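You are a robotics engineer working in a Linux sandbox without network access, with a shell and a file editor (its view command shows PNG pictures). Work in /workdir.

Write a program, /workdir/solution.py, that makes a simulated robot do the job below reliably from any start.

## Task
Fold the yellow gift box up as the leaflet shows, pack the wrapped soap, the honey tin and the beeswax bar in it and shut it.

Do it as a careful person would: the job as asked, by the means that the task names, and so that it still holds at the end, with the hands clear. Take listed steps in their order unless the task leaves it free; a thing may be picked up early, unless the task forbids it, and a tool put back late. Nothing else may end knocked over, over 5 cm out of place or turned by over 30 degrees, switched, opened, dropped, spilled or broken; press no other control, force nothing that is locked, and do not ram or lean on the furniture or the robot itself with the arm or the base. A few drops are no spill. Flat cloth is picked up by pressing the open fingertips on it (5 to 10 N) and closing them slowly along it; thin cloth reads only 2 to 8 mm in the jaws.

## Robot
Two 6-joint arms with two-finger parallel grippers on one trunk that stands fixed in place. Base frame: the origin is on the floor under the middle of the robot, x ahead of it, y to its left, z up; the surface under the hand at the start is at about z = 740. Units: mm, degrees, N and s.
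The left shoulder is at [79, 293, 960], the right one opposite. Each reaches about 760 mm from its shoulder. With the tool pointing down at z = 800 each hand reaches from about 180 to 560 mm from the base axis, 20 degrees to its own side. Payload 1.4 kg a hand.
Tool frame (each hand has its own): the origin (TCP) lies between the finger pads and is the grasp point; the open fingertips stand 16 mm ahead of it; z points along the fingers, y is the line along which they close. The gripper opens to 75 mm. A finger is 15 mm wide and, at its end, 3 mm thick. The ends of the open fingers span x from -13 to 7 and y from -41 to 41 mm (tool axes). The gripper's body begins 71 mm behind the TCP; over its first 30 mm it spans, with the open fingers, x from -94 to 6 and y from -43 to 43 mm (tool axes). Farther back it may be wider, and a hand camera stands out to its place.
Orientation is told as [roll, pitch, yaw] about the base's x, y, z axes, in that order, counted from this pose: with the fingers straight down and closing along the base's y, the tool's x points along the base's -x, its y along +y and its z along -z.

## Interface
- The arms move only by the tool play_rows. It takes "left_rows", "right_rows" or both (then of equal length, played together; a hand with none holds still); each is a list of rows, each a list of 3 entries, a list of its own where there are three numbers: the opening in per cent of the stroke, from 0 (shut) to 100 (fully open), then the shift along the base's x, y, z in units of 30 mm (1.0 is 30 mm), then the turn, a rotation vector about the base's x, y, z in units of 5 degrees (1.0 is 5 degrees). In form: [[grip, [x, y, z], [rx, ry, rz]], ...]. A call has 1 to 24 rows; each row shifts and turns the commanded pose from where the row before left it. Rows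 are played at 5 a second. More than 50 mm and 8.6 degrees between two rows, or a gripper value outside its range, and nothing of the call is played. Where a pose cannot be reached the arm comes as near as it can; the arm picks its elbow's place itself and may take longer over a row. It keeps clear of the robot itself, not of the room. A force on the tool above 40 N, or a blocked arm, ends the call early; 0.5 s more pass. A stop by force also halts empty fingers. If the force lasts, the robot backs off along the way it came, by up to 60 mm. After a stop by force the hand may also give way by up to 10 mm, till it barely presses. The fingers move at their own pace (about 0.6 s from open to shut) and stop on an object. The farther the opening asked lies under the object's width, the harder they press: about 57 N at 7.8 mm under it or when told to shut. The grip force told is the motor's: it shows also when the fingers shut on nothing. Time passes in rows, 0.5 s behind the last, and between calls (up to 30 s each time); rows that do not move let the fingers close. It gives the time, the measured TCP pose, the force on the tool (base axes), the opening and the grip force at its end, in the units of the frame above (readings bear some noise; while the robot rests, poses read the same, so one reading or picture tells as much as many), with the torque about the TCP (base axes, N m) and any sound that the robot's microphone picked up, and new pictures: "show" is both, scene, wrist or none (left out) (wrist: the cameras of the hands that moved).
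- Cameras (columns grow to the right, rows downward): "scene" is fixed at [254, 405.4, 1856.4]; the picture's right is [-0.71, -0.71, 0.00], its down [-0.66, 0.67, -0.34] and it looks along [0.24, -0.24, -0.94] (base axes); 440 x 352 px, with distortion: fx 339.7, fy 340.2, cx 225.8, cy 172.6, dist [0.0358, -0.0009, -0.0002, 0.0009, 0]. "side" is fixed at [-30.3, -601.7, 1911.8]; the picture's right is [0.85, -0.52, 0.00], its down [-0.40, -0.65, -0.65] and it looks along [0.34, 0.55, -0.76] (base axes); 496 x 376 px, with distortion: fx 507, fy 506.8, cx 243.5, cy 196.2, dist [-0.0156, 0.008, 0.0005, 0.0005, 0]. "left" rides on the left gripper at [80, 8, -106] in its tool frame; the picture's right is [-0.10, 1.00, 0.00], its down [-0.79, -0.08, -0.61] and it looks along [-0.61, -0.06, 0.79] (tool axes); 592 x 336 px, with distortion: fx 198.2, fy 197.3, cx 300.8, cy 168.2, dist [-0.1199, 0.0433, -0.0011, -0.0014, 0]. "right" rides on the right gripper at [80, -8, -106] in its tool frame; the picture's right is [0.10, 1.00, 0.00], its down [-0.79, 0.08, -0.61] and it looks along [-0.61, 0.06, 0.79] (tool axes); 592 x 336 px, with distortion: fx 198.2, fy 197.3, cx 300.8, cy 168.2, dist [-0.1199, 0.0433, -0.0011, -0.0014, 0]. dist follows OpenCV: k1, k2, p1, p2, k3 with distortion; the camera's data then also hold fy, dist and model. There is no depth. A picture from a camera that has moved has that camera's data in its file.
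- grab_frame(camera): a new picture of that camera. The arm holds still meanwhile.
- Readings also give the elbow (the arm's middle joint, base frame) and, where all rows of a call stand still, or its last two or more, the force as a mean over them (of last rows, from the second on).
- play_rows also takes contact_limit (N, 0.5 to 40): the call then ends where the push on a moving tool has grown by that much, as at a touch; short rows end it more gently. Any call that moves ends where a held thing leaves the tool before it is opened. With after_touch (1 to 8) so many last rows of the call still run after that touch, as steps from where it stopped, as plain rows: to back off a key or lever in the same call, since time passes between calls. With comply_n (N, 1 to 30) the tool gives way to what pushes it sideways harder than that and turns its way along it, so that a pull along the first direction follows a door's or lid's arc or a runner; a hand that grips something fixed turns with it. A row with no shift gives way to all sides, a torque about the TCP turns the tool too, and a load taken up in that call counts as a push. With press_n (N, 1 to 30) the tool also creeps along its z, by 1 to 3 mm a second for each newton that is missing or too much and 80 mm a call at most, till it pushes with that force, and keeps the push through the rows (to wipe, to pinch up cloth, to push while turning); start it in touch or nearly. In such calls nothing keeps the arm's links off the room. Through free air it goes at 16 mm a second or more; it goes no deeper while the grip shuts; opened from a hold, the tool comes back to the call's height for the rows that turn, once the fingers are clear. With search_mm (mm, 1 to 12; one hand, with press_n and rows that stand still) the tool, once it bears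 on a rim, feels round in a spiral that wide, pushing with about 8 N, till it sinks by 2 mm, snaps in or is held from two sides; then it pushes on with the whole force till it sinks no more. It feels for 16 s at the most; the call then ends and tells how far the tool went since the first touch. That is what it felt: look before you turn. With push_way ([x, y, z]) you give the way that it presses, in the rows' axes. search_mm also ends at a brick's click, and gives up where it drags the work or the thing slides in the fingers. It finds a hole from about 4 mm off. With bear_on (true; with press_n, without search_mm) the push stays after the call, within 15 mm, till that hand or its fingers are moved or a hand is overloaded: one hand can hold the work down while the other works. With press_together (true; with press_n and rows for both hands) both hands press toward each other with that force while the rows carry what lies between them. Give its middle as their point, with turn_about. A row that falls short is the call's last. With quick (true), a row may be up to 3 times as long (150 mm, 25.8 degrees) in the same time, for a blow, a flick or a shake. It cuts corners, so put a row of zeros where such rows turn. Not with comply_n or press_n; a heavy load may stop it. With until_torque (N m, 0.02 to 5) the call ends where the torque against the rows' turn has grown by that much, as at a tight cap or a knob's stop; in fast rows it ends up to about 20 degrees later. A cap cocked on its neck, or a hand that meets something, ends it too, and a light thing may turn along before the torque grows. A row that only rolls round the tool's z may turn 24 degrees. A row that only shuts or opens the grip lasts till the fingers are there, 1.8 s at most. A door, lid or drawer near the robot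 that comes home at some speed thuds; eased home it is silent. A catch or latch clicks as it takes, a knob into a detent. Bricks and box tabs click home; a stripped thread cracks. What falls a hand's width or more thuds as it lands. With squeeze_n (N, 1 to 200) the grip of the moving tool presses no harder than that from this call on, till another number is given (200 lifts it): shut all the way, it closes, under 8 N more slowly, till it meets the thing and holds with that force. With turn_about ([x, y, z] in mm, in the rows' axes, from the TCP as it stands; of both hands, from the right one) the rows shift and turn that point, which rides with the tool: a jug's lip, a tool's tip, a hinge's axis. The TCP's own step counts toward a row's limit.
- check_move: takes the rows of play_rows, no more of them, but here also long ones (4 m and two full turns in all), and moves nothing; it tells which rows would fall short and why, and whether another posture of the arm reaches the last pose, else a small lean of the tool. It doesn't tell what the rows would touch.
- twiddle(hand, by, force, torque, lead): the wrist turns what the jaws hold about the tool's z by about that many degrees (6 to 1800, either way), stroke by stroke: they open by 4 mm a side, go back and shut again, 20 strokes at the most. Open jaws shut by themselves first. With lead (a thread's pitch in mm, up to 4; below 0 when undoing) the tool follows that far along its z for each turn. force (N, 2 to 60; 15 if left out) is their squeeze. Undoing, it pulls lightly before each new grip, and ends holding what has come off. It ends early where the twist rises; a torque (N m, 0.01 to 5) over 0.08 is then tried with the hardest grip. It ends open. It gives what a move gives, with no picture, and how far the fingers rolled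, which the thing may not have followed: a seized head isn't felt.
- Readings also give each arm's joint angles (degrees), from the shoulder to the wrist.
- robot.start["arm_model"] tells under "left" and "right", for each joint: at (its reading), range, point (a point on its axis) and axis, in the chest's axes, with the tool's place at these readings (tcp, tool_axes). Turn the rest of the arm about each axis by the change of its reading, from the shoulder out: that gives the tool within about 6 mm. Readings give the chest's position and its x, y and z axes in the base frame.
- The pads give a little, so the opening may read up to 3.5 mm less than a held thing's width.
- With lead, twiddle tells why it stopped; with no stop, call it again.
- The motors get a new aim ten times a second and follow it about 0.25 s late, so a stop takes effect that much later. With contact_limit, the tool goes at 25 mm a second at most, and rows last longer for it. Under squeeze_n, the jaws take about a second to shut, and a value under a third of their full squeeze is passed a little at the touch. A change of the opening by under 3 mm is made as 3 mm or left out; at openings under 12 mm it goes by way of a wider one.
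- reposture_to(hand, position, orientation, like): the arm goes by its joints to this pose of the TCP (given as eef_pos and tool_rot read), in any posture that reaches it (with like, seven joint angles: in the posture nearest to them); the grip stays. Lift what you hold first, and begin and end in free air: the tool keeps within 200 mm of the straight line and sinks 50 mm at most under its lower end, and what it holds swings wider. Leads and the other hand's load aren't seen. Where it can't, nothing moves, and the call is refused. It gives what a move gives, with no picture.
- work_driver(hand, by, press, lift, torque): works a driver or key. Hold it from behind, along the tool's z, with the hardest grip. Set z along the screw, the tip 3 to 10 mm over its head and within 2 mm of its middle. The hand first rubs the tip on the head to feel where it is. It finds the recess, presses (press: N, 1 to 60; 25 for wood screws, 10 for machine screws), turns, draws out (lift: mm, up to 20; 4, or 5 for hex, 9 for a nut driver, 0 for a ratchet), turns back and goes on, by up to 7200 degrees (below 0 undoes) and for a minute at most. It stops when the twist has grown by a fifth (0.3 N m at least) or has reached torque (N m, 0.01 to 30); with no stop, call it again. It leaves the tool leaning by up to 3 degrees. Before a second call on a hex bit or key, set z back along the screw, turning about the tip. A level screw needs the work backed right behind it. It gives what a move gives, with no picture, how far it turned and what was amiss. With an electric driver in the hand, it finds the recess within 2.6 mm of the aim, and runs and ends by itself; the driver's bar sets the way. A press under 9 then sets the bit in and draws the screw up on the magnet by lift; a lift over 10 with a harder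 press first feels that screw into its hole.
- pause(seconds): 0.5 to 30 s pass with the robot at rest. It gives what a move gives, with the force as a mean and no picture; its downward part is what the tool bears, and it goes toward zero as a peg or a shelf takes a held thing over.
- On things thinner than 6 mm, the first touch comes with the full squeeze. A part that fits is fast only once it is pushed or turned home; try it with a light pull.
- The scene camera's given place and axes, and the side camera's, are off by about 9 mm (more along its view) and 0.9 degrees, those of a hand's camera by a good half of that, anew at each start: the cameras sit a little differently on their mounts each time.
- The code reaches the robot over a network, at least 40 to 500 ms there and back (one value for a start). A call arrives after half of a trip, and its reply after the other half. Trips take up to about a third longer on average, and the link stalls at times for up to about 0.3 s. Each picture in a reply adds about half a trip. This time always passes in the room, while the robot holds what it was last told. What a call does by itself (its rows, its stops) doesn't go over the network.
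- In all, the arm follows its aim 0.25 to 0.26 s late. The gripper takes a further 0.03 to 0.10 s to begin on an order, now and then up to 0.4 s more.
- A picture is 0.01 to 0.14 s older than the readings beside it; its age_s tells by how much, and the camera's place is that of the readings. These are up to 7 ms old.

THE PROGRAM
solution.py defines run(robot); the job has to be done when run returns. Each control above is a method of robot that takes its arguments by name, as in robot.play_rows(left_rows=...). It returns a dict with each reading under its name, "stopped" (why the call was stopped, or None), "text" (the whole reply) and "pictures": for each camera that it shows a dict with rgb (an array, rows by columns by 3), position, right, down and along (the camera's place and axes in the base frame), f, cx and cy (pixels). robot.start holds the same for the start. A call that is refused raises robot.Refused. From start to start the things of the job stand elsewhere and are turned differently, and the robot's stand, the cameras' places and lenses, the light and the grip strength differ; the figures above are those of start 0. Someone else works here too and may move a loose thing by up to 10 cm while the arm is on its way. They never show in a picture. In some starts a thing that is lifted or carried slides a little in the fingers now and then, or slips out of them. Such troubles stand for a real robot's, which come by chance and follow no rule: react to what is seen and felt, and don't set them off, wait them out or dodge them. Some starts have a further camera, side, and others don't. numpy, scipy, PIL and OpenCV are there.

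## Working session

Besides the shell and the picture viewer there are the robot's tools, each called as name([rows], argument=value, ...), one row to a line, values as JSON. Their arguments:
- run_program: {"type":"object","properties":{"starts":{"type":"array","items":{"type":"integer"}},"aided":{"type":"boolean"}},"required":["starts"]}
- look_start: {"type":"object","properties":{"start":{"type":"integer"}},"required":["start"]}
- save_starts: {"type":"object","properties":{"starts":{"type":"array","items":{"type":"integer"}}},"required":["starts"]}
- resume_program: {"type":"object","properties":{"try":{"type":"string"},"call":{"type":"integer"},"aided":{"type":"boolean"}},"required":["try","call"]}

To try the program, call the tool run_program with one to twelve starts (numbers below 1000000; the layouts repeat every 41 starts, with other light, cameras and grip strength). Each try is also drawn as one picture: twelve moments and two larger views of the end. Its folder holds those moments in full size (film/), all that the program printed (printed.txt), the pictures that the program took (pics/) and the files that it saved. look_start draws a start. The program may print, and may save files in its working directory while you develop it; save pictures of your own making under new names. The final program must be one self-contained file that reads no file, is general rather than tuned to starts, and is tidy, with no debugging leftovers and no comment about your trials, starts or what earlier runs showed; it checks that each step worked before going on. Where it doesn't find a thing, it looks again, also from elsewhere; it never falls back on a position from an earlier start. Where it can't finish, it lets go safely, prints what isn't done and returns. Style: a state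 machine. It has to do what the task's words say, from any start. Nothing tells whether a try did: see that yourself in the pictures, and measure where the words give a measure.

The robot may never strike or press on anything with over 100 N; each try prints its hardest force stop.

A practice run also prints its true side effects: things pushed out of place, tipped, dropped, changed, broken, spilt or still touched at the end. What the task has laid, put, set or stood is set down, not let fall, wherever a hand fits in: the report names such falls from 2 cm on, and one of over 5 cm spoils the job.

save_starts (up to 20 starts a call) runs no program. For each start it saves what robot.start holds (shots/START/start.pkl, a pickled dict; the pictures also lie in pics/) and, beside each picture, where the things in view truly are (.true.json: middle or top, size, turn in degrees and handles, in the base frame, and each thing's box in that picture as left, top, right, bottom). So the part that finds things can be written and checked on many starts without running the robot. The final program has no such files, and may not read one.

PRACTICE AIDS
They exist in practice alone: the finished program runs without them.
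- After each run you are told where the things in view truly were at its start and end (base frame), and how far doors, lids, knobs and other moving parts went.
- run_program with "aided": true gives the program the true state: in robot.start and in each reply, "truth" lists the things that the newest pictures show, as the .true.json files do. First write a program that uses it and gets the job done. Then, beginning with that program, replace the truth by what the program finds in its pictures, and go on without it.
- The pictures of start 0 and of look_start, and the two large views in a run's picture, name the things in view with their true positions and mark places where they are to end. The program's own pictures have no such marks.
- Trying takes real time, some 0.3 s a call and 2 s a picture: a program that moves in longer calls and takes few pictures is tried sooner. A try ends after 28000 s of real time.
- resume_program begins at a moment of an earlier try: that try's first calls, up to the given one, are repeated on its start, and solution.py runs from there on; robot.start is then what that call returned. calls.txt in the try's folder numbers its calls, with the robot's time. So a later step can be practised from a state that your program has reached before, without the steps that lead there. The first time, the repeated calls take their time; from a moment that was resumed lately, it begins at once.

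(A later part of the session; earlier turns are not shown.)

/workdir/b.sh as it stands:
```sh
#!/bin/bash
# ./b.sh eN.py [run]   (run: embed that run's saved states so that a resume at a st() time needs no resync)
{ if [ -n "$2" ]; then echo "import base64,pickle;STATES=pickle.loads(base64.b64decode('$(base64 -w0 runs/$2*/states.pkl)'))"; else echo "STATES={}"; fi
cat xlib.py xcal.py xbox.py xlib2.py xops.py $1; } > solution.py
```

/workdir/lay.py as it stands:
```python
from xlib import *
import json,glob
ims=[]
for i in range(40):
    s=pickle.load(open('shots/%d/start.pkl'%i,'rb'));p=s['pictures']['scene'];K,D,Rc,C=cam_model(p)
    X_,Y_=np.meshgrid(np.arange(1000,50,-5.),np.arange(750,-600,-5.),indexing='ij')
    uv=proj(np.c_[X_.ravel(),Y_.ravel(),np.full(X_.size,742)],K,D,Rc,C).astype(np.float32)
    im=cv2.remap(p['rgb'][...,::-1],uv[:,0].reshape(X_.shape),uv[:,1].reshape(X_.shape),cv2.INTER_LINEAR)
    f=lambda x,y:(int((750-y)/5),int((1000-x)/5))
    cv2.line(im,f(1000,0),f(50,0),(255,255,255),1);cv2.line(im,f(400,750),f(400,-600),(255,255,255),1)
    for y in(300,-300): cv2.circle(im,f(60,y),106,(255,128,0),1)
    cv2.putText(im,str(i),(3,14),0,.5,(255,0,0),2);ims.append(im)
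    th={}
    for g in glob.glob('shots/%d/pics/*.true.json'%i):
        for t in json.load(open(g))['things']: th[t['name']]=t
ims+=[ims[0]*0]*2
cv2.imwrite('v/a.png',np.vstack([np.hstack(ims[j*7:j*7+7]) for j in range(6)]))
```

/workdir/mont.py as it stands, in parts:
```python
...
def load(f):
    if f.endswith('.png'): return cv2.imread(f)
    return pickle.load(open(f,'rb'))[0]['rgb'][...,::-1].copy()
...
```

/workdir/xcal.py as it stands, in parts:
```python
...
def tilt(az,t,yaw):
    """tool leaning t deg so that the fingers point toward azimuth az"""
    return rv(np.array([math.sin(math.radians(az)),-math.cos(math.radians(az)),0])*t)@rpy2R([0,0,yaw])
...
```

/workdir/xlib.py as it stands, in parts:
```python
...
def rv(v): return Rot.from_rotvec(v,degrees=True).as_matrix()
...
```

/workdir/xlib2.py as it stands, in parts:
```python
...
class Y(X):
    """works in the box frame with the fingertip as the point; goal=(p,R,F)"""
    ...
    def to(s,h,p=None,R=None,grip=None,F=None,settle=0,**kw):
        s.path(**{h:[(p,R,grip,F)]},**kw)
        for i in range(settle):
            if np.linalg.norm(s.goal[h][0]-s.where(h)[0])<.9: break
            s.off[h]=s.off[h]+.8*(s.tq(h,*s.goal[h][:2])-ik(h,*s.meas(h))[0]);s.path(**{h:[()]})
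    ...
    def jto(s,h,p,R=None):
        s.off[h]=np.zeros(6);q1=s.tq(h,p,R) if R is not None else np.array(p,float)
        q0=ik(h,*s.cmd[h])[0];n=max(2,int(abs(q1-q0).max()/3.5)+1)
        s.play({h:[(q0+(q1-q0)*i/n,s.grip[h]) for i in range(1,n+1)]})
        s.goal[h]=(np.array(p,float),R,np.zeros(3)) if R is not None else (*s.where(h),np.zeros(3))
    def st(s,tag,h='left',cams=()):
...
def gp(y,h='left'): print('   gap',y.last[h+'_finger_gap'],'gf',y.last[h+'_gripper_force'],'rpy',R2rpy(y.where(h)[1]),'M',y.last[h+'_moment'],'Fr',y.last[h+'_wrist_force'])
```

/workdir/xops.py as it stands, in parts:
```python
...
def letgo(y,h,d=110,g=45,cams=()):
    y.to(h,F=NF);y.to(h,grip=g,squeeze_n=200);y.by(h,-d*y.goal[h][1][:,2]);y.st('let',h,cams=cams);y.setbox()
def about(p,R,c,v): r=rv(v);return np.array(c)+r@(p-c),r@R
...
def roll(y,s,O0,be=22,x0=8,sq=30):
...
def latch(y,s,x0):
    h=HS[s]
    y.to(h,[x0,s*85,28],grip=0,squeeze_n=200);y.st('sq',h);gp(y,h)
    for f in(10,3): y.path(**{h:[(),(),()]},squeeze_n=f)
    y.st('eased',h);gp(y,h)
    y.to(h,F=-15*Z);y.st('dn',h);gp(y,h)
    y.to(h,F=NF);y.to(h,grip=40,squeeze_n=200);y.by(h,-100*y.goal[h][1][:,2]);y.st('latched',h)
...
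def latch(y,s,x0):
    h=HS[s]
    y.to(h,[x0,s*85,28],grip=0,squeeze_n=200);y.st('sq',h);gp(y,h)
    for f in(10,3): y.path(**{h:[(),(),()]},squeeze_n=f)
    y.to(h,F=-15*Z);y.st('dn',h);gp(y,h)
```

```bash
cd /workdir
cat outl2.py fing.py cal2.py cal3.py; python -c "
import pickle,numpy as np;np.set_printoptions(precision=2,suppress=True,linewidth=200);print(pickle.load(open('fing.pkl','rb')))"; tail -25 runs/006_start0/solution.py
```

```text
from outl import *
from scipy.ndimage import map_coordinates
import glob,json
HALF=[(-114.5,0),(-117.3,7),(-124.2,10),(-124.2,85),(-122,85),(-121,108),(-106,131.3),(-58,131.3),(-53.5,126),(-53.5,88),(-51,88),(-51,166),(-47.3,166),(-45,239.3),(45,239.3),(47.3,166),(51,166),(51,88),(53.5,88),(53.5,126),(58,131.3),(106,131.3),(121,108),(122,86),(127,86),(137,111),(153,130),(168,139.5),(186,140.5),(193,139.5),(214,80),(224,77),(224,73),(276,70),(285,62),(289,52),(289,0)]
def samples(HALF,step=4):
    poly=np.array(HALF+[(x,-y) for x,y in HALF[-2:0:-1]],float);P=[];N=[]
    for a,b in zip(poly,np.roll(poly,-1,0)):
        L=np.linalg.norm(b-a)
        if L<6: continue
        t=(b-a)/L
        for s in np.arange(2.5,L-2,step):
            q=a+t*s
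            if 50<abs(q[0])<55 and 85<abs(q[1])<133: continue
            P.append([*q,0]);N.append([-t[1],t[0],0])
    return np.array(P),np.array(N)
def feat(rgb):
    f=rgb.astype(np.float32)+8; return (f[...,1]-f[...,2])/f.sum(2)*3
def fit(p,box,Rc,C,ranges=(25,12,6,3,3)):
    K,D,_,_=cam_model(p);F=cv2.GaussianBlur(feat(p['rgb']),(0,0),.7)
    dark=cv2.dilate((p['rgb'].max(2)<75).astype(np.uint8),np.ones((7,7)))
    P,N=samples(HALF);Rb=rv([0,0,box[2]]);P=P@Rb.T+[box[0],box[1],742];N=N@Rb.T
    for r in ranges:
        uv=proj(P,K,D,Rc,C);t=proj(P+np.cross([0,0,1],N),K,D,Rc,C)-uv;n=np.c_[t[:,1],-t[:,0]];n/=np.linalg.norm(n,axis=1,keepdims=True)
        n*=np.sign(((proj(P+N,K,D,Rc,C)-uv)*n).sum(1))[:,None]
        Q=(P-C)@Rc.T
        ok=(uv>3).all(1)&(uv<[588,332]).all(1)&(Q[:,2]>np.hypot(Q[:,0],Q[:,1])/2.2)
        s=np.arange(-r-2,r+2.01,.25);xy=uv[:,None]+s[None,:,None]*n[:,None]
        v=map_coordinates(F,[xy[...,1],xy[...,0]],order=1,mode='nearest');dk=map_coordinates(dark,[xy[...,1],xy[...,0]],order=0,mode='nearest')
        g=(v[:,:-12]-v[:,12:])*(1-dk[:,6:-6]);k=g.argmax(1);ok&=g.max(1)>.12
        tgt=uv+s[6:-6][k][:,None]*n
        def res(x): return ((proj(P[ok],K,D,Rc@rv(x[:3]).T,C+x[3:])-tgt[ok])*n[ok]).sum(1)
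        o=least_squares(res,np.zeros(6),loss='cauchy',f_scale=max(.6,r/5));Rc=Rc@rv(o.x[:3]).T;C=C+o.x[3:]
    return Rc,C,ok.sum(),np.median(abs(o.fun))
if __name__=='__main__':
    acc=0;ws=0
    for f in sorted(glob.glob('runs/005*/bl*.pkl')+glob.glob('runs/005*/fing*.pkl')+glob.glob('runs/004*/blank*.pkl')):
        p=pickle.load(open(f,'rb'))[0];K,D,Rc0,C0=cam_model(p)
        Rc,C,n,e=fit(p,(371,201,-10),Rc0,C0);print(f,n,round(e,2),C-C0,logR(Rc.T@Rc0))
        im=rect(p,Rc,C,(371,201,-10),4)
        q=dict(p);q['rgb']=np.dstack([255*(1-cv2.dilate((p['rgb'].max(2)<75).astype(np.uint8),np.ones((11,11))))]*3)
        q['rgb'][:3]=0;q['rgb'][:,:3]=0;q['rgb'][:,-3:]=0;q['rgb'][235:]=0
        m=rect(q,Rc,C,(371,201,-10),4)[...,0]>250
        X_,Y_=np.meshgrid(np.arange(310,-140,-.25),np.arange(255,-255,-.25),indexing='ij');c=rv([0,0,10])@(C-[371,201,742])
        w=m*(c[2]/((X_-c[0])**2+(Y_-c[1])**2+c[2]**2))**5*1e12
        acc=acc+im*w[...,None];ws=ws+w
    a=(acc/np.maximum(ws,1e-20)[...,None]).astype(np.uint8)
    a=a[:,:1060].copy()
    cv2.polylines(a,[np.int32([((255-y)*4,(310-x)*4) for x,y in HALF])],False,(255,0,0),1)
    cv2.imwrite('v/a.png',a.transpose(1,0,2)[:,::-1])
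from xlib import *
import glob
from scipy.optimize import least_squares
from scipy.ndimage import map_coordinates
OUTZ=np.array([13,9,5,0,-5,-10,-16,-22,-28,-34,-40,-46.]);OUT=np.interp(-OUTZ,[-16,13,55],[2.5,7,24])
INZ=np.array([8,3,-3,-9,-15,-21,-27,-33,-39.]);INX=np.interp(-INZ,[-14,17,35,50],[-8,-22,-35,-47])
def model(sh,gap):
    xf,tipz,tipy=sh[0],sh[1],1.0;out=sh[3:3+len(OUTZ)];inx=sh[3+len(OUTZ):]
    P=[];T=[];S=[]
    for s in(-1,1):
        a=np.c_[np.full(len(OUTZ),xf),s*(gap/2+out),OUTZ];P+=list(a);T+=list(np.gradient(a,axis=0));S+=[[0,s,0]]*len(a)
        a=np.c_[inx,np.full(len(INZ),s*gap/2),INZ];P+=list(a);T+=list(np.gradient(a,axis=0));S+=[[0,-s,0]]*len(a)
        P.append([xf,s*(gap/2+tipy),tipz]);T.append([0,1,0]);S.append([0,0,1])
    P=np.array(P);use=np.ones(len(P),bool)
    if gap<60: use[np.abs(P[:,1])==gap/2]=False
    return P,np.array(T,float),np.array(S,float),use
def item(p,rd,h):
    K,D,Rc,C=cam_model(p);R=rpy2R(rd[h+'_tool_rot']);Rc=Rc@R;C=R.T@(C-rd[h+'_eef_pos'])
    sg=1 if h=='left' else -1
    C=np.array([79.9,8*sg,-106.5]); a=np.array([-.6097,-.058*sg,.7905]);r=np.array([-.097*sg,.995,0]);a/=np.linalg.norm(a);r-=a*(r@a);r/=np.linalg.norm(r)
    return dict(K=K,D=D,Rc=np.array([r,np.cross(a,r),a]),C=C,gap=rd[h+'_finger_gap'],L=cv2.GaussianBlur(p['rgb'][...,0].astype(np.float32),(0,0),.6))
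def pj(it,m,P): return proj(P,it['K'],it['D'],it['Rc']@rv(m[:3]).T,it['C']+m[3:])
def measure(it,m,sh,r):
    P,T,S,use=model(sh,it['gap']);uv=pj(it,m,P);t=pj(it,m,P+.1*T)-uv;n=np.c_[t[:,1],-t[:,0]];n/=np.linalg.norm(n,axis=1,keepdims=True)
    n*=np.sign(((pj(it,m,P+S)-uv)*n).sum(1))[:,None]
    s=np.arange(-r-1,r+1.01,.1);xy=uv[:,None]+s[None,:,None]*n[:,None]
    v=map_coordinates(it['L'],[xy[...,1],xy[...,0]],order=1,mode='nearest')
    g=(v[:,20:]-v[:,:-20])*(v[:,:-20]<110);k=g.argmax(1)
    it['tgt']=uv+s[10:-10][k][:,None]*n;it['n']=n;it['ok']=use&(g.max(1)>25)
def res(it,m,sh): return ((pj(it,m,model(sh,it['gap'])[0])-it['tgt'])*it['n']).sum(1)*it['ok']
PR=np.array([.4,.4,.4,3,3,3])
def fitm(its,m,sh,rs):
    for r in rs:
        for it in its: measure(it,m,sh,r)
        m=least_squares(lambda m:np.r_[np.concatenate([res(it,m,sh) for it in its])/max(.5,r/4),m/PR*.7],m,loss='soft_l1').x
    return m
if __name__=='__main__':
    G=[]
    for r in sorted(glob.glob('runs/006*')):
        for h in('left','right'):
            G.append([item(*pickle.load(open(f,'rb'))[:2],h) for f in sorted(glob.glob(r+'/cal_%s0[0-7].pkl'%h))])
    for i in range(40):
        s=pickle.load(open('shots/%d/start.pkl'%i,'rb'))
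        for h in('left','right'): G.append([item(s['pictures'][h],s,h)])
    sh=np.r_[6.5,16,1.2,OUT,INX];M=[np.zeros(6)]*len(G)

    from scipy.sparse import lil_matrix
    for k in range(3):
        M=[fitm(g,m,sh,(20,10,4,2) if k<2 else (2,)) for g,m in zip(G,M)]
        ns=len(sh)
        def f(v):
            return np.concatenate([np.r_[np.concatenate([res(it,v[ns+6*i:ns+6*i+6],v[:ns]) for it in g])*3,v[ns+6*i:ns+6*i+6]/[.4,.4,.4,4.5,3,5]] for i,g in enumerate(G)]+[[v[2]-1]])
        n=[44*len(g)+6 for g in G];J=lil_matrix((sum(n)+1,ns+6*len(G)));J[:,:ns]=1;a=0
        for i,q in enumerate(n): J[a:a+q,ns+6*i:ns+6*i+6]=1;a+=q
        o=least_squares(f,np.r_[sh,np.ravel(M)],loss='soft_l1',jac_sparsity=J,max_nfev=25,x_scale='jac');sh=o.x[:ns];M=list(o.x[ns:].reshape(-1,6))
        print(k,np.round(np.mean(M,0),2).tolist(),np.round(np.std(M,0),2).tolist(),np.round(np.std(o.fun)/3,2))
        print(sh[:3],sh[3:15],sh[15:])
    print(np.array(M[:6]));print(np.array(M)[[6,7,30,31,60,61]]);pickle.dump((sh,M),open('fing.pkl','wb'))
from outl2 import *
import fing
exec(open('e3.py').read().split('def jgo')[0])
sh,M=pickle.load(open('fing.pkl','rb'))
def chain(h,q):
    sg=1 if h=='left' else -1
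    Rz=rv([0,0,-sg*q[0]]);n=Rz[:,1];p0=np.array([60,300*sg,960.]);p1=p0+Rz@[20,0,0]
    p2=p1+Rz@rv([0,q[1],0])@[0,0,264];p3=p2+Rz@rv([0,q[1]+q[2]-13.76,0])@[0,0,252.2]
    R=Rz@rv([0,q[1]+q[2]+q[3]-180,0]);p4=p3+R@[0,0,-73.8];a5=R[:,0];R=R@rv([sg*(q[4]-90),0,0])
    return np.array([p0,p1,p2,p3,p4,p4]),np.array([[0,0,1.],n,n,n,a5,R[:,2]]),R
def grav(h,q):
    P,A,R=chain(h,q)
    ms=[(1.47,(P[1]+P[2])/2,1),(.98,(P[2]+P[3])/2,2),(.47,P[3]*.4+P[4]*.6,3),(.4,P[4],4),(.7,P[4]-70*R[:,2],5)]
    return np.array([sum(np.cross(c-P[j],[0,0,-9.81e-3*m])@A[j] for m,c,k in ms if k>=j) for j in range(6)])
def edges(p,P,N,Rc,C,r):
    K,D,_,_=cam_model(p);F=p['F'];dark=p['dark']
    uv=proj(P,K,D,Rc,C);t=proj(P+np.cross([0,0,1],N),K,D,Rc,C)-uv;n=np.c_[t[:,1],-t[:,0]];n/=np.linalg.norm(n,axis=1,keepdims=True)
    n*=np.sign(((proj(P+N,K,D,Rc,C)-uv)*n).sum(1))[:,None];Q=(P-C)@Rc.T
    ok=(uv>5).all(1)&(uv<[586,330]).all(1)&(Q[:,2]>np.hypot(Q[:,0],Q[:,1])/2.2)
    s=np.arange(-r-2,r+2.01,.1);xy=uv[:,None]+s[None,:,None]*n[:,None]
    v=map_coordinates(F,[xy[...,1],xy[...,0]],order=1,mode='nearest');dk=map_coordinates(dark,[xy[...,1],xy[...,0]],order=0,mode='nearest')
    g=(v[:,:-30]-v[:,30:])*(1-dk.max(1,keepdims=True));k=g.argmax(1);ok&=(g.max(1)>.15)&(k>0)&(k<g.shape[1]-1)
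    return ok,uv+s[15:-15][k][:,None]*n,n
if __name__=='__main__':
  k=0;DATA=[]
  for si,r in enumerate(sorted(glob.glob('runs/006*'))):
    st=int(r.split('start')[1]);th={}
    for f in glob.glob('shots/%d/pics/*.true.json'%st):
        th.update({t['name'][16:]:t for t in json.load(open(f))['things'] if t['name'].startswith('yellow')})
    d=np.array(th['left wall top']['centre'])-th['right wall top']['centre'];box=(*th['']['centre'][:2],math.degrees(math.atan2(d[1],d[0]))-90)
    for h in('left','right'):
        m=M[k];k+=1
        for f in sorted(glob.glob(r+'/cal_%s*.pkl'%h)):
            p,rd,_=pickle.load(open(f,'rb'));it=fing.item(p,rd,h);Rt=it['Rc']@rv(m[:3]).T;Ct=it['C']+m[3:]
            R=rpy2R(rd[h+'_tool_rot']);P=np.array(rd[h+'_eef_pos'])
            Rc,C,n,e=fit(p,box,Rt@R.T,P+R@Ct,(40,25,12,6,3,3))
            if e>.6 or n<110: continue
            p['F']=cv2.GaussianBlur(feat(p['rgb']),(0,0),.7);p['dark']=cv2.dilate((p['rgb'].max(2)<75).astype(np.uint8),np.ones((5,5)))
            Pm,N=samples(HALF);Rb=rv([0,0,box[2]]);Pw=Pm@Rb.T+[box[0],box[1],742];Nw=N@Rb.T
            ok,tgt,n=edges(p,Pw,Nw,Rc,C,3)
            DATA.append(dict(g=k-1,s=si,h=h,box=box,q=ik(h,P,R)[0],P=P,R=R,Rt=Rt,Ct=Ct,Rc=Rc,C=C,ok=ok,tgt=tgt,n=n,K=it['K'],D=it['D'],f=f))
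  pickle.dump(DATA,open('cal2.pkl','wb'))
from cal2 import *
DATA=pickle.load(open('cal2.pkl','rb'));Pm,N=samples(HALF)
# one normal offset pair per straight edge (mirror-shared)
poly=np.array(HALF,float);B=np.zeros((len(Pm),2*len(poly)))
for i,(p,n) in enumerate(zip(Pm,N)):
    q=np.array([p[0],abs(p[1])]);best=None
    for j in range(len(poly)-1):
        a,b=poly[j],poly[j+1];t=np.clip((q-a)@(b-a)/((b-a)@(b-a)),0,1);d=np.linalg.norm(a+t*(b-a)-q)
        if best is None or d<best[0]: best=(d,j,t)
    _,j,t=best;B[i,2*j]=1-t;B[i,2*j+1]=t
def run(opts,verbose=False):
    spec={'dq':(6,6,3),'base':(6,3,10 if 'base' in opts else 1e-3),'tilt':(6,2,1 if 'tilt' in opts else 1e-3),'sag':(6,6,1 if 'sag' in opts else 1e-4),'mr':(6,3,.3),'mt':(6,3,8 if 'mt' in opts else .7),'gt':(1,3,3),'box':(3,3,.4),'shape':(1,B.shape[1],1.5),'f':(6,3,3 if 'f' in opts else 1e-3),'gain':(6,6,.03 if 'gain' in opts else 1e-6)}
    off={};n=0;pr=[]
    for k,(a,b,s) in spec.items(): off[k]=n;n+=a*b;pr+=[s]*a*b
    pr=np.array(pr);x=np.zeros(n)
    def get(x,k,i): b=spec[k][1];return x[off[k]+i*b:off[k]+i*b+b]
    def idx(d): return np.concatenate([off[k]+spec[k][1]*{6:d['g'],3:d['s'],1:0}[spec[k][0]]+np.arange(spec[k][1]) for k in spec])
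    def cam(d,x):
        g=d['g'];Pj,A,_=d.setdefault('ch',chain(d['h'],d['q']));tau=d.setdefault('tau',grav(d['h'],d['q']))
        dq=get(x,'dq',g)+get(x,'sag',g)*tau+get(x,'gain',g)*(d['q']-[20,40,80,50,90,30]);R=d['R'];P=d['P']
        for j in range(5,-1,-1): r=rv(A[j]*dq[j]);R=r@R;P=Pj[j]+r@(P-Pj[j])
        r=rv([*get(x,'tilt',g),0]);R=r@R;P=Pj[0]+r@(P-Pj[0])+get(x,'base',g)
        return d['Rt']@rv(get(x,'mr',g)).T@R.T,P+R@(d['Ct']+get(x,'mt',g)+get(x,'gt',0))
    def res(d,x,c=None):
        Rc,C=c or cam(d,x);b=np.array(d['box'])+get(x,'box',d['s'])*[1,1,.5];Rb=rv([0,0,b[2]]);ok=d['ok']
        Pw=(Pm+N*(B@get(x,'shape',0))[:,None])[ok]@Rb.T+[b[0],b[1],742.9];Nw=N[ok]@Rb.T
        if 'sil' in opts: Pw[:,2]-=2.9*(((d['C']-Pw)*Nw).sum(1)>0)
        K=d['K'].copy();f=get(x,'f',d['g']);K[0,0]+=f[0];K[1,1]+=f[0];K[:2,2]+=f[1:]
        return ((proj(Pw,K,d['D'],Rc,C)-d['tgt'][ok])*d['n'][ok]).sum(1)
    for it in range(6):
        H=np.diag(1/pr**2);gr=x/pr**2;E=[]
        for d in DATA:
            c=cam(d,x);r=res(d,x,c);I=idx(d)
            if it in(0,2):
                J=[]
                for i in I:
                    y=x.copy();y[i]+=1e-3;J.append((res(d,y,c if off['box']<=i<off['gain'] else None)-r)/1e-3)
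                d['J']=np.array(J).T
            J=d['J'];w=1/(1+(r/(3 if it<2 else .7))**2)/1.5**2
            H[np.ix_(I,I)]+=J.T@(J*w[:,None]);gr[I]+=J.T@(w*r);E.append(r)
        x=x-np.linalg.solve(H,gr)
    dev=[];fr=[]
    for d in DATA:
        Rc,C=cam(d,x);o=least_squares(lambda v:res(d,x,(Rc@rv(v[:3]).T,C+v[3:])),np.zeros(6),loss='cauchy',f_scale=.7)
        tip=d['Rt'].T@Rc;t=Rc.T@d['Rt']@(np.array([0,0,16])-d['Ct']);dev.append(np.r_[o.x[3:]+rv(o.x[:3])@t-t,o.x[:3]]);fr.append(o.fun)
    print(opts,'med px',np.median(abs(np.concatenate(E))).round(3),'free',np.median(abs(np.concatenate(fr))).round(3),'tip dev',np.std(dev,0).round(2).tolist())
    if verbose:
        for k in spec:
            v=x[off[k]:off[k]+spec[k][0]*spec[k][1]].reshape(spec[k][0],-1)
            if abs(v).max()>1e-3: print(k,np.array2string(v,precision=3 if k=='gain' else 2))
    return x
if __name__=='__main__':
  for o in([],['sil'],['sil','sag'],['sil','sag','base'],['sil','sag','mt'],['sil','sag','f'],['sil','sag','tilt'],['sil','sag','gain']): run(o)
  run(['sil','sag','base','tilt'],True)
(array([  9.51,  10.15,   1.  ,  -1.54,   2.06,   2.83,   3.7 ,   4.6 ,   5.45,   6.65,   8.99,  11.49,  13.97,  16.48,  18.98,  -6.35, -10.88, -15.92, -19.82, -23.77, -27.66, -31.78, -35.71, -39.86]), [array([-0.18, -0.06, -0.03, -3.05,  1.47,  1.33]), array([-0.15, -0.29, -0.21, -8.84,  2.98,  3.43]), array([-0.08,  0.3 , -0.42,  8.43, -3.4 ,  2.68]), array([ 0.29,  0.53,  0.01,  4.86, -0.66, -4.98]), array([-0.19, -0.3 ,  0.24,  1.15,  3.44,  1.92]), array([-0.41,  0.4 , -0.57,  2.56, -0.58, -7.79]), array([-0.04, -0.09,  0.16, -2.81,  2.08,  1.4 ]), array([-0.14, -0.35, -0.14, -8.38,  2.95,  2.95]), array([ 0.06,  0.09,  0.23,  5.12, -0.35, -9.98]), array([-0.17,  0.15,  0.2 , -0.22,  1.74, -0.8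 ]), array([ 0.  , -0.2 ,  0.09, -6.78,  7.4 , -0.89]), array([ 0.18,  0.75,  0.22, -7.21, -1.97, -1.54]), array([-0.34,  0.08,  0.21, -5.15, -1.41,  3.66]), array([ 0.09,  0.09,  0.07,  5.73, -2.29, -1.73]), array([ 0.18, -0.61,  0.26, -0.27, -3.88, -0.14]), array([ 0.02, -0.06, -0.06, -8.72,  4.09,  1.65]), array([-0.52,  0.57, -0.14, -2.26, -0.1 ,  2.97]), array([-0.19,  0.24,  0.02, -0.71,  3.27, -5.57]), array([-0.07,  0.35,  0.07, -1.52,  4.46,  1.12]), array([-0.28, -0.15, -0.48,  5.22, -2.42, -1.59]), array([ -0.31,  -0.12,   0.41,   3.42,   0.08, -13.04]), array([ 0.17,  0.12, -0.45,  1.39, -1.78,  2.42]), array([-0.09, -0.3 ,  0.79,  2.16, -0.96,  4.86]), array([-0.24,  0.15, -0.03, -7.44, -1.7 ,  3.69]), array([ 0.42, -0.04, -0.36, -2.98,  1.3 , -4.47]), array([ 0.11,  0.2 , -0.3 , -1.86, -2.97,  6.92]), array([-0.06,  0.48,  0.08,  2.01, -1.31, -1.97]), array([-0.65, -0.14, -0.13,  6.36,  0.33, -8.78]), array([-0.27, -0.17,  0.58, -4.7 , -3.35,  5.75]), array([-0.08,  0.44, -0.35,  0.27,  0.61,  1.42]), array([ 0.01,  0.31, -0.08,  8.56, -2.54,  2.92]), array([ 0.05,  0.3 , -0.47,  5.2 , -2.04, -4.64]), array([-0.59,  0.58,  0.45, -1.12, -0.01, -1.8 ]), array([-0.61, -0.04,  0.18,  1.39, -2.31, -2.35]), array([-0.62, -0.04,  0.25,  2.28, -3.83, -4.95]), array([-0.47, -0.15, -0.63, -1.93, -3.48,  1.54]), array([-0.03,  0.05,  0.31, -0.53,  0.72,  3.72]), array([-0.49,  0.26, -0.51, -3.55,  3.94,  3.27]), array([-0.23,  0.2 ,  0.16, -4.11, -1.51, 11.16]), array([-0.49,  0.02,  0.09, -2.22,  4.32, -5.31]), array([-0.33,  0.19,  0.02, -0.43,  0.25, -6.45]), array([-0.15,  0.13, -0.09,  2.42, -2.97,  4.9 ]), array([-0.12, -0.07,  0.14,  5.21,  0.42,  0.55]), array([ 0.3 , -0.  , -0.01,  1.66, -7.82,  0.44]), array([-0.27,  0.72,  0.9 ,  4.06,  2.05,  2.26]), array([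 0.12, -0.17, -0.06, -8.73,  0.44,  4.15]), array([-0.12, -0.02, -0.09, -2.17,  0.12, 13.79]), array([-0.7 ,  0.69, -0.54, -4.69,  4.31, 13.18]), array([ 0.18, -0.03,  0.08,  5.25,  2.29, -7.96]), array([ 0.26, -0.38, -0.35,  5.53, -3.02,  4.41]), array([-0.13, -0.43,  0.46, -7.19,  1.1 ,  1.21]), array([ 0.01,  0.31, -0.39,  3.35,  2.94, -3.2 ]), array([ -0.24,  -0.22,   0.08,   1.22,  -3.32, -12.49]), array([-0.23,  0.31,  0.13, -4.11,  6.37,  5.97]), array([ 0.13, -0.03, -0.24, -0.3 ,  0.51,  3.23]), array([-0.36, -0.08, -0.21, -2.61,  1.29,  3.02]), array([-0.12,  0.07,  0.33,  0.06,  0.25, -1.23]), array([-0.14,  0.64, -0.01, -3.26,  5.83,  0.78]), array([-0.03, -0.21,  0.2 , -0.95,  0.05, -1.16]), array([-0.42,  0.5 , -0.35,  2.41,  2.13, -4.96]), array([-0.11, -0.35,  0.41,  1.26,  3.95,  1.95]), array([-0.09,  0.2 , -0.28,  3.3 ,  0.46, -8.38]), array([-0.14,  0.17,  0.15, -1.3 , -1.24, -3.95]), array([-0.14, -0.02, -0.17, -0.48,  3.3 ,  1.02]), array([ 0.19,  0.01,  0.15, -2.57, -0.78,  1.96]), array([ 0.32,  0.23, -0.22, -4.93, -0.34,  5.84]), array([ 0.44,  0.05,  0.39, -4.15,  3.5 ,  4.37]), array([-0.69, -0.11, -0.18, -1.26, -0.91, -6.09]), array([ 0.14,  0.21, -0.05, -0.92, -5.33,  2.63]), array([ 0.04, -0.51, -0.05,  2.1 ,  2.75, -6.56]), array([ 0.61,  0.48,  0.2 , -2.1 ,  2.74,  3.79]), array([-0.28, -0.03, -0.44, -8.49,  2.87,  9.17]), array([  0.32,   0.35,  -0.02,   6.35,  -0.16, -13.36]), array([ 0.56,  0.06, -0.72,  1.81, -5.48,  3.17]), array([-0.27,  0.02,  0.85,  3.45,  0.82, -1.09]), array([-0.11, -0.01, -0.24,  4.33,  2.48, -4.31]), array([ 0.52,  0.25,  0.15, -0.91, -1.84,  2.95]), array([ 0.03, -0.12, -0.27, -1.44, -2.98, -2.23]), array([-0.05,  0.37,  0.08, -0.5 ,  0.41, -5.18]), array([-0.13,  0.16, -0.28,  5.75,  0.09, -6.46]), array([ 0.15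,  0.24,  0.33,  8.41, -3.21, -2.57]), array([-0.42, -0.13, -0.16,  9.47, -4.51, -2.53]), array([-0.3 ,  0.44, -0.05, -0.54, -2.55, -2.77]), array([ 0.19, -0.73, -0.11,  0.73, -2.69,  2.78]), array([ 0.23,  0.51,  0.2 ,  1.79, -0.99, -1.49]), array([-0.65,  0.  , -0.31,  3.26, -0.92,  2.77])])
        p1,R1=fk(h,q0+(q1-q0)*i/n);rows.append([float(x.grip[h]),((p1-p)/30).tolist(),(logR(R1@R.T)/5).tolist()]);p,R=p1,R1
    x.cmd[h]=(p,R)
    for i in range(0,n,24): x.last=x.r.play_rows(**{h+'_rows':rows[i:i+24]})
def run(robot):
    x=X(robot)
    b=[t for t in robot.start['truth'] if t['name']=='yellow gift box'][0];c=np.array(b['centre']);yaw=b['yaw']+90
    PARK={'left':np.array([-40,-10,100,80,90,0.]),'right':np.array([-25,-10,100,80,90,0.])}
    jgo(x,'right',PARK['right'])
    for h in('left','right'):
        for i,(p,R,q) in enumerate(plan(h,c,yaw,1)):
            x.grip[h]=[100,50,0,20][i%4]
            jgo(x,h,q); x.last=robot.pause(seconds=.5); x.pic(h,'cal_%s%02d'%(h,i))
        jgo(x,h,PARK[h])
    x.pic('scene','scene')
    for h,R in(('left',tilt(0,10,0)),('right',tilt(55,35,55))):
        x.grip[h]=0
        jgo(x,h,ik(h,c+[0,0,150],R)[0]); x.go(**{h:(c+[0,0,40],R)})
        for z in range(36,-10,-4):
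            x.go(**{h:(c+[0,0,z],R)}); e=x.meas(h)[0]-x.cmd[h][0]; print(h,z,e,x.last[h+'_wrist_force'])
        x.pic(h,'press_'+h)
        x.go(**{h:(c+[0,0,150],R)}); jgo(x,h,PARK[h])
if __name__=='__main__':
    for h in('left','right'):
        s=plan(h,np.array([371,201,741.]),-10,1);print([abs(fk(h,q)[0]-p).max().round(2) for p,R,q in s]); print(fk(h,np.array([-40,-10,100,80,90,0.])))
    print(ik('right',[371,201,891],tilt(55,35,55)))
```

```bash
cd /workdir; python - <<'E'
import pickle,json,numpy as np
s=pickle.load(open('shots/3/start.pkl','rb'));print(s.keys());print({k:(list(v.keys())) for k,v in s['pictures'].items()}['left']);print(s['text'][:900])
import glob
j=json.load(open(glob.glob('shots/3/pics/*scene.true.json')[0]));
for t in j['things']:
    if 'gift box ' not in t['name']: print(t)
E
python lay.py
```

```text
dict_keys(['stopped', 'text', 't', 'left_eef_pos', 'left_tool_rot', 'left_wrist_force', 'left_moment', 'left_finger_gap', 'left_gripper_force', 'left_joint angles', 'left_elbow', 'right_eef_pos', 'right_tool_rot', 'right_wrist_force', 'right_moment', 'right_finger_gap', 'right_gripper_force', 'right_joint angles', 'right_elbow', 'chest position', 'chest axes', 'pictures', 'arm_model'])
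['position', 'right', 'down', 'along', 'f', 'cx', 'cy', 'fy', 'dist', 'model', 'age_s', 'rgb']
t: 0.0
left_eef_pos: [352.9, 172.8, 953.6]
left_tool_rot: [0.5, 0.6, 0.0]
left_wrist_force: [-0.3, -0.3, 0.3]
left_moment: [0.02, 0.02, 0.0]
left_finger_gap: 75.0
left_gripper_force: 0.1
left_joint angles: [20.8, 20.3, 0.0, 86.6, 73.8, 90.3, 20.8]
left_elbow: [164.0, 260.0, 1207.8]
right_eef_pos: [345.0, -501.7, 953.2]
right_tool_rot: [-0.7, -0.2, -0.1]
right_wrist_force: [0.0, 0.3, -0.3]
right_moment: [0.03, 0.0, 0.01]
right_finger_gap: 75.0
right_gripper_force: 0.1
right_joint angles: [-31.4, 25.0, 0.0, 80.0, 74.4, 90.5, -31.2]
right_elbow: [173.1, -368.0, 1199.0]
chest position: [0.0, -0.1, 959.7]
chest axes: [[1.0, 0.0004, 0.0], [-0.0004, 1.0, 0.0], [0.0, 0.0, 1.0]]
{'name': 'yellow gift box', 'centre': [480.0, 241.0, 741.0], 'size': [176.0, 103.0, 3.0], 'yaw': -132.0, 'tilt': 0, 'foot_top_z': [740.0, 743.0], 'box': [183, 164, 235, 216]}
{'name': 'wrapped soap', 'centre': [699.0, -164.0, 756.0], 'size': [78.0, 48.0, 17.0], 'yaw': -101.0, 'tilt': 0, 'foot_top_z': [748.0, 765.0], 'box': [317, 100, 342, 117]}
{'name': 'honey tin', 'centre': [523.0, -138.0, 757.0], 'size': [56.0, 56.0, 18.0], 'yaw': -98.0, 'tilt': 0, 'foot_top_z': [748.0, 766.0], 'box': [323, 152, 342, 170]}
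{'name': 'beeswax bar', 'centre': [612.0, -151.0, 756.0], 'size': [75.0, 34.0, 16.0], 'yaw': -94.0, 'tilt': 0, 'foot_top_z': [748.0, 764.0], 'box': [318, 128, 343, 141]}
```

View /workdir/v/a.png

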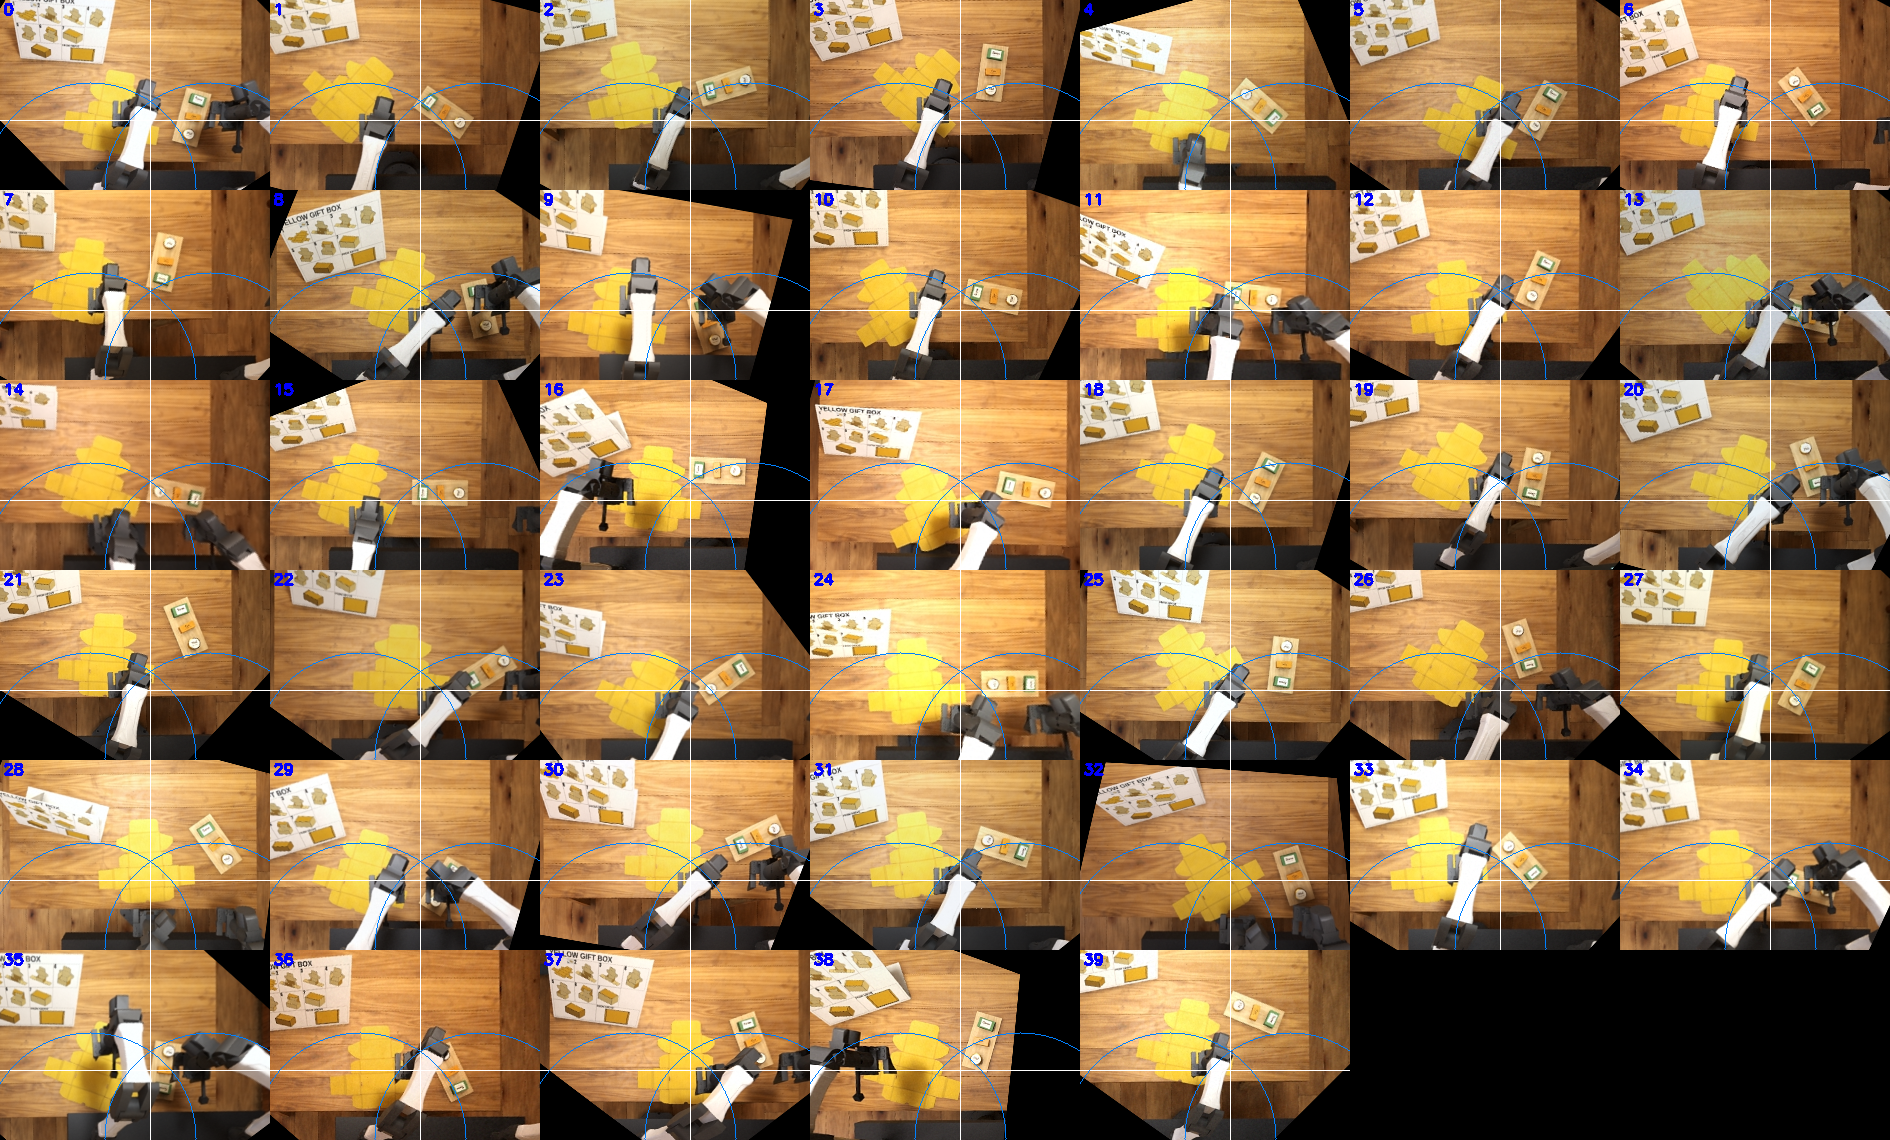

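```bash
cd /workdir; grep -n "^[0-9]* 41[0-9]\.[0-9] s" runs/042*/calls.txt; cat > e23.py <<'E'
def run(robot):
    y=Y(robot)
    p,R,F=y.goal['right']
    y.to('right',*about(p,R,[-51.5,0,1.5],[0,9.5,0]),F=[1,0,-4]);y.st('F90','right')
    letgo(y,'right',80)
    R=rv([45,0,0])@tilt(0,32,0)
    y.to('right',[-80,-200,170]);y.grip['right']=82;y.jto('right',[-60,-300,170],R);y.st('via','right')
    roll(y,-1,32,be=32,x0=5);latch(y,-1,5)
    h='right';y.to(h,F=NF);y.to(h,grip=30,squeeze_n=200);y.to(h,[0,-85,45]);y.to(h,grip=0,squeeze_n=40);y.to(h,F=-6*Z);y.st('hold',h);gp(y,h)
    letgo(y,'left',90);y.st('free',cams=['left'])
    R=rv([-45,0,0])@tilt(0,32,0)
    y.to('left',[-80,200,170]);y.grip['left']=82;y.jto('left',[-60,300,170],R)
    roll(y,1,33,be=32,x0=5);latch(y,1,5)
    letgo(y,'left',110,40);y.st('end',cams=['left'])
E
./b.sh e23.py 042
```

```text
215:215 412.0 s play_rows
216:216 413.6 s play_rows
217:217 415.0 s play_rows
218:218 416.1 s play_rows
219:219 417.6 s play_rows
220:220 418.8 s play_rows
```

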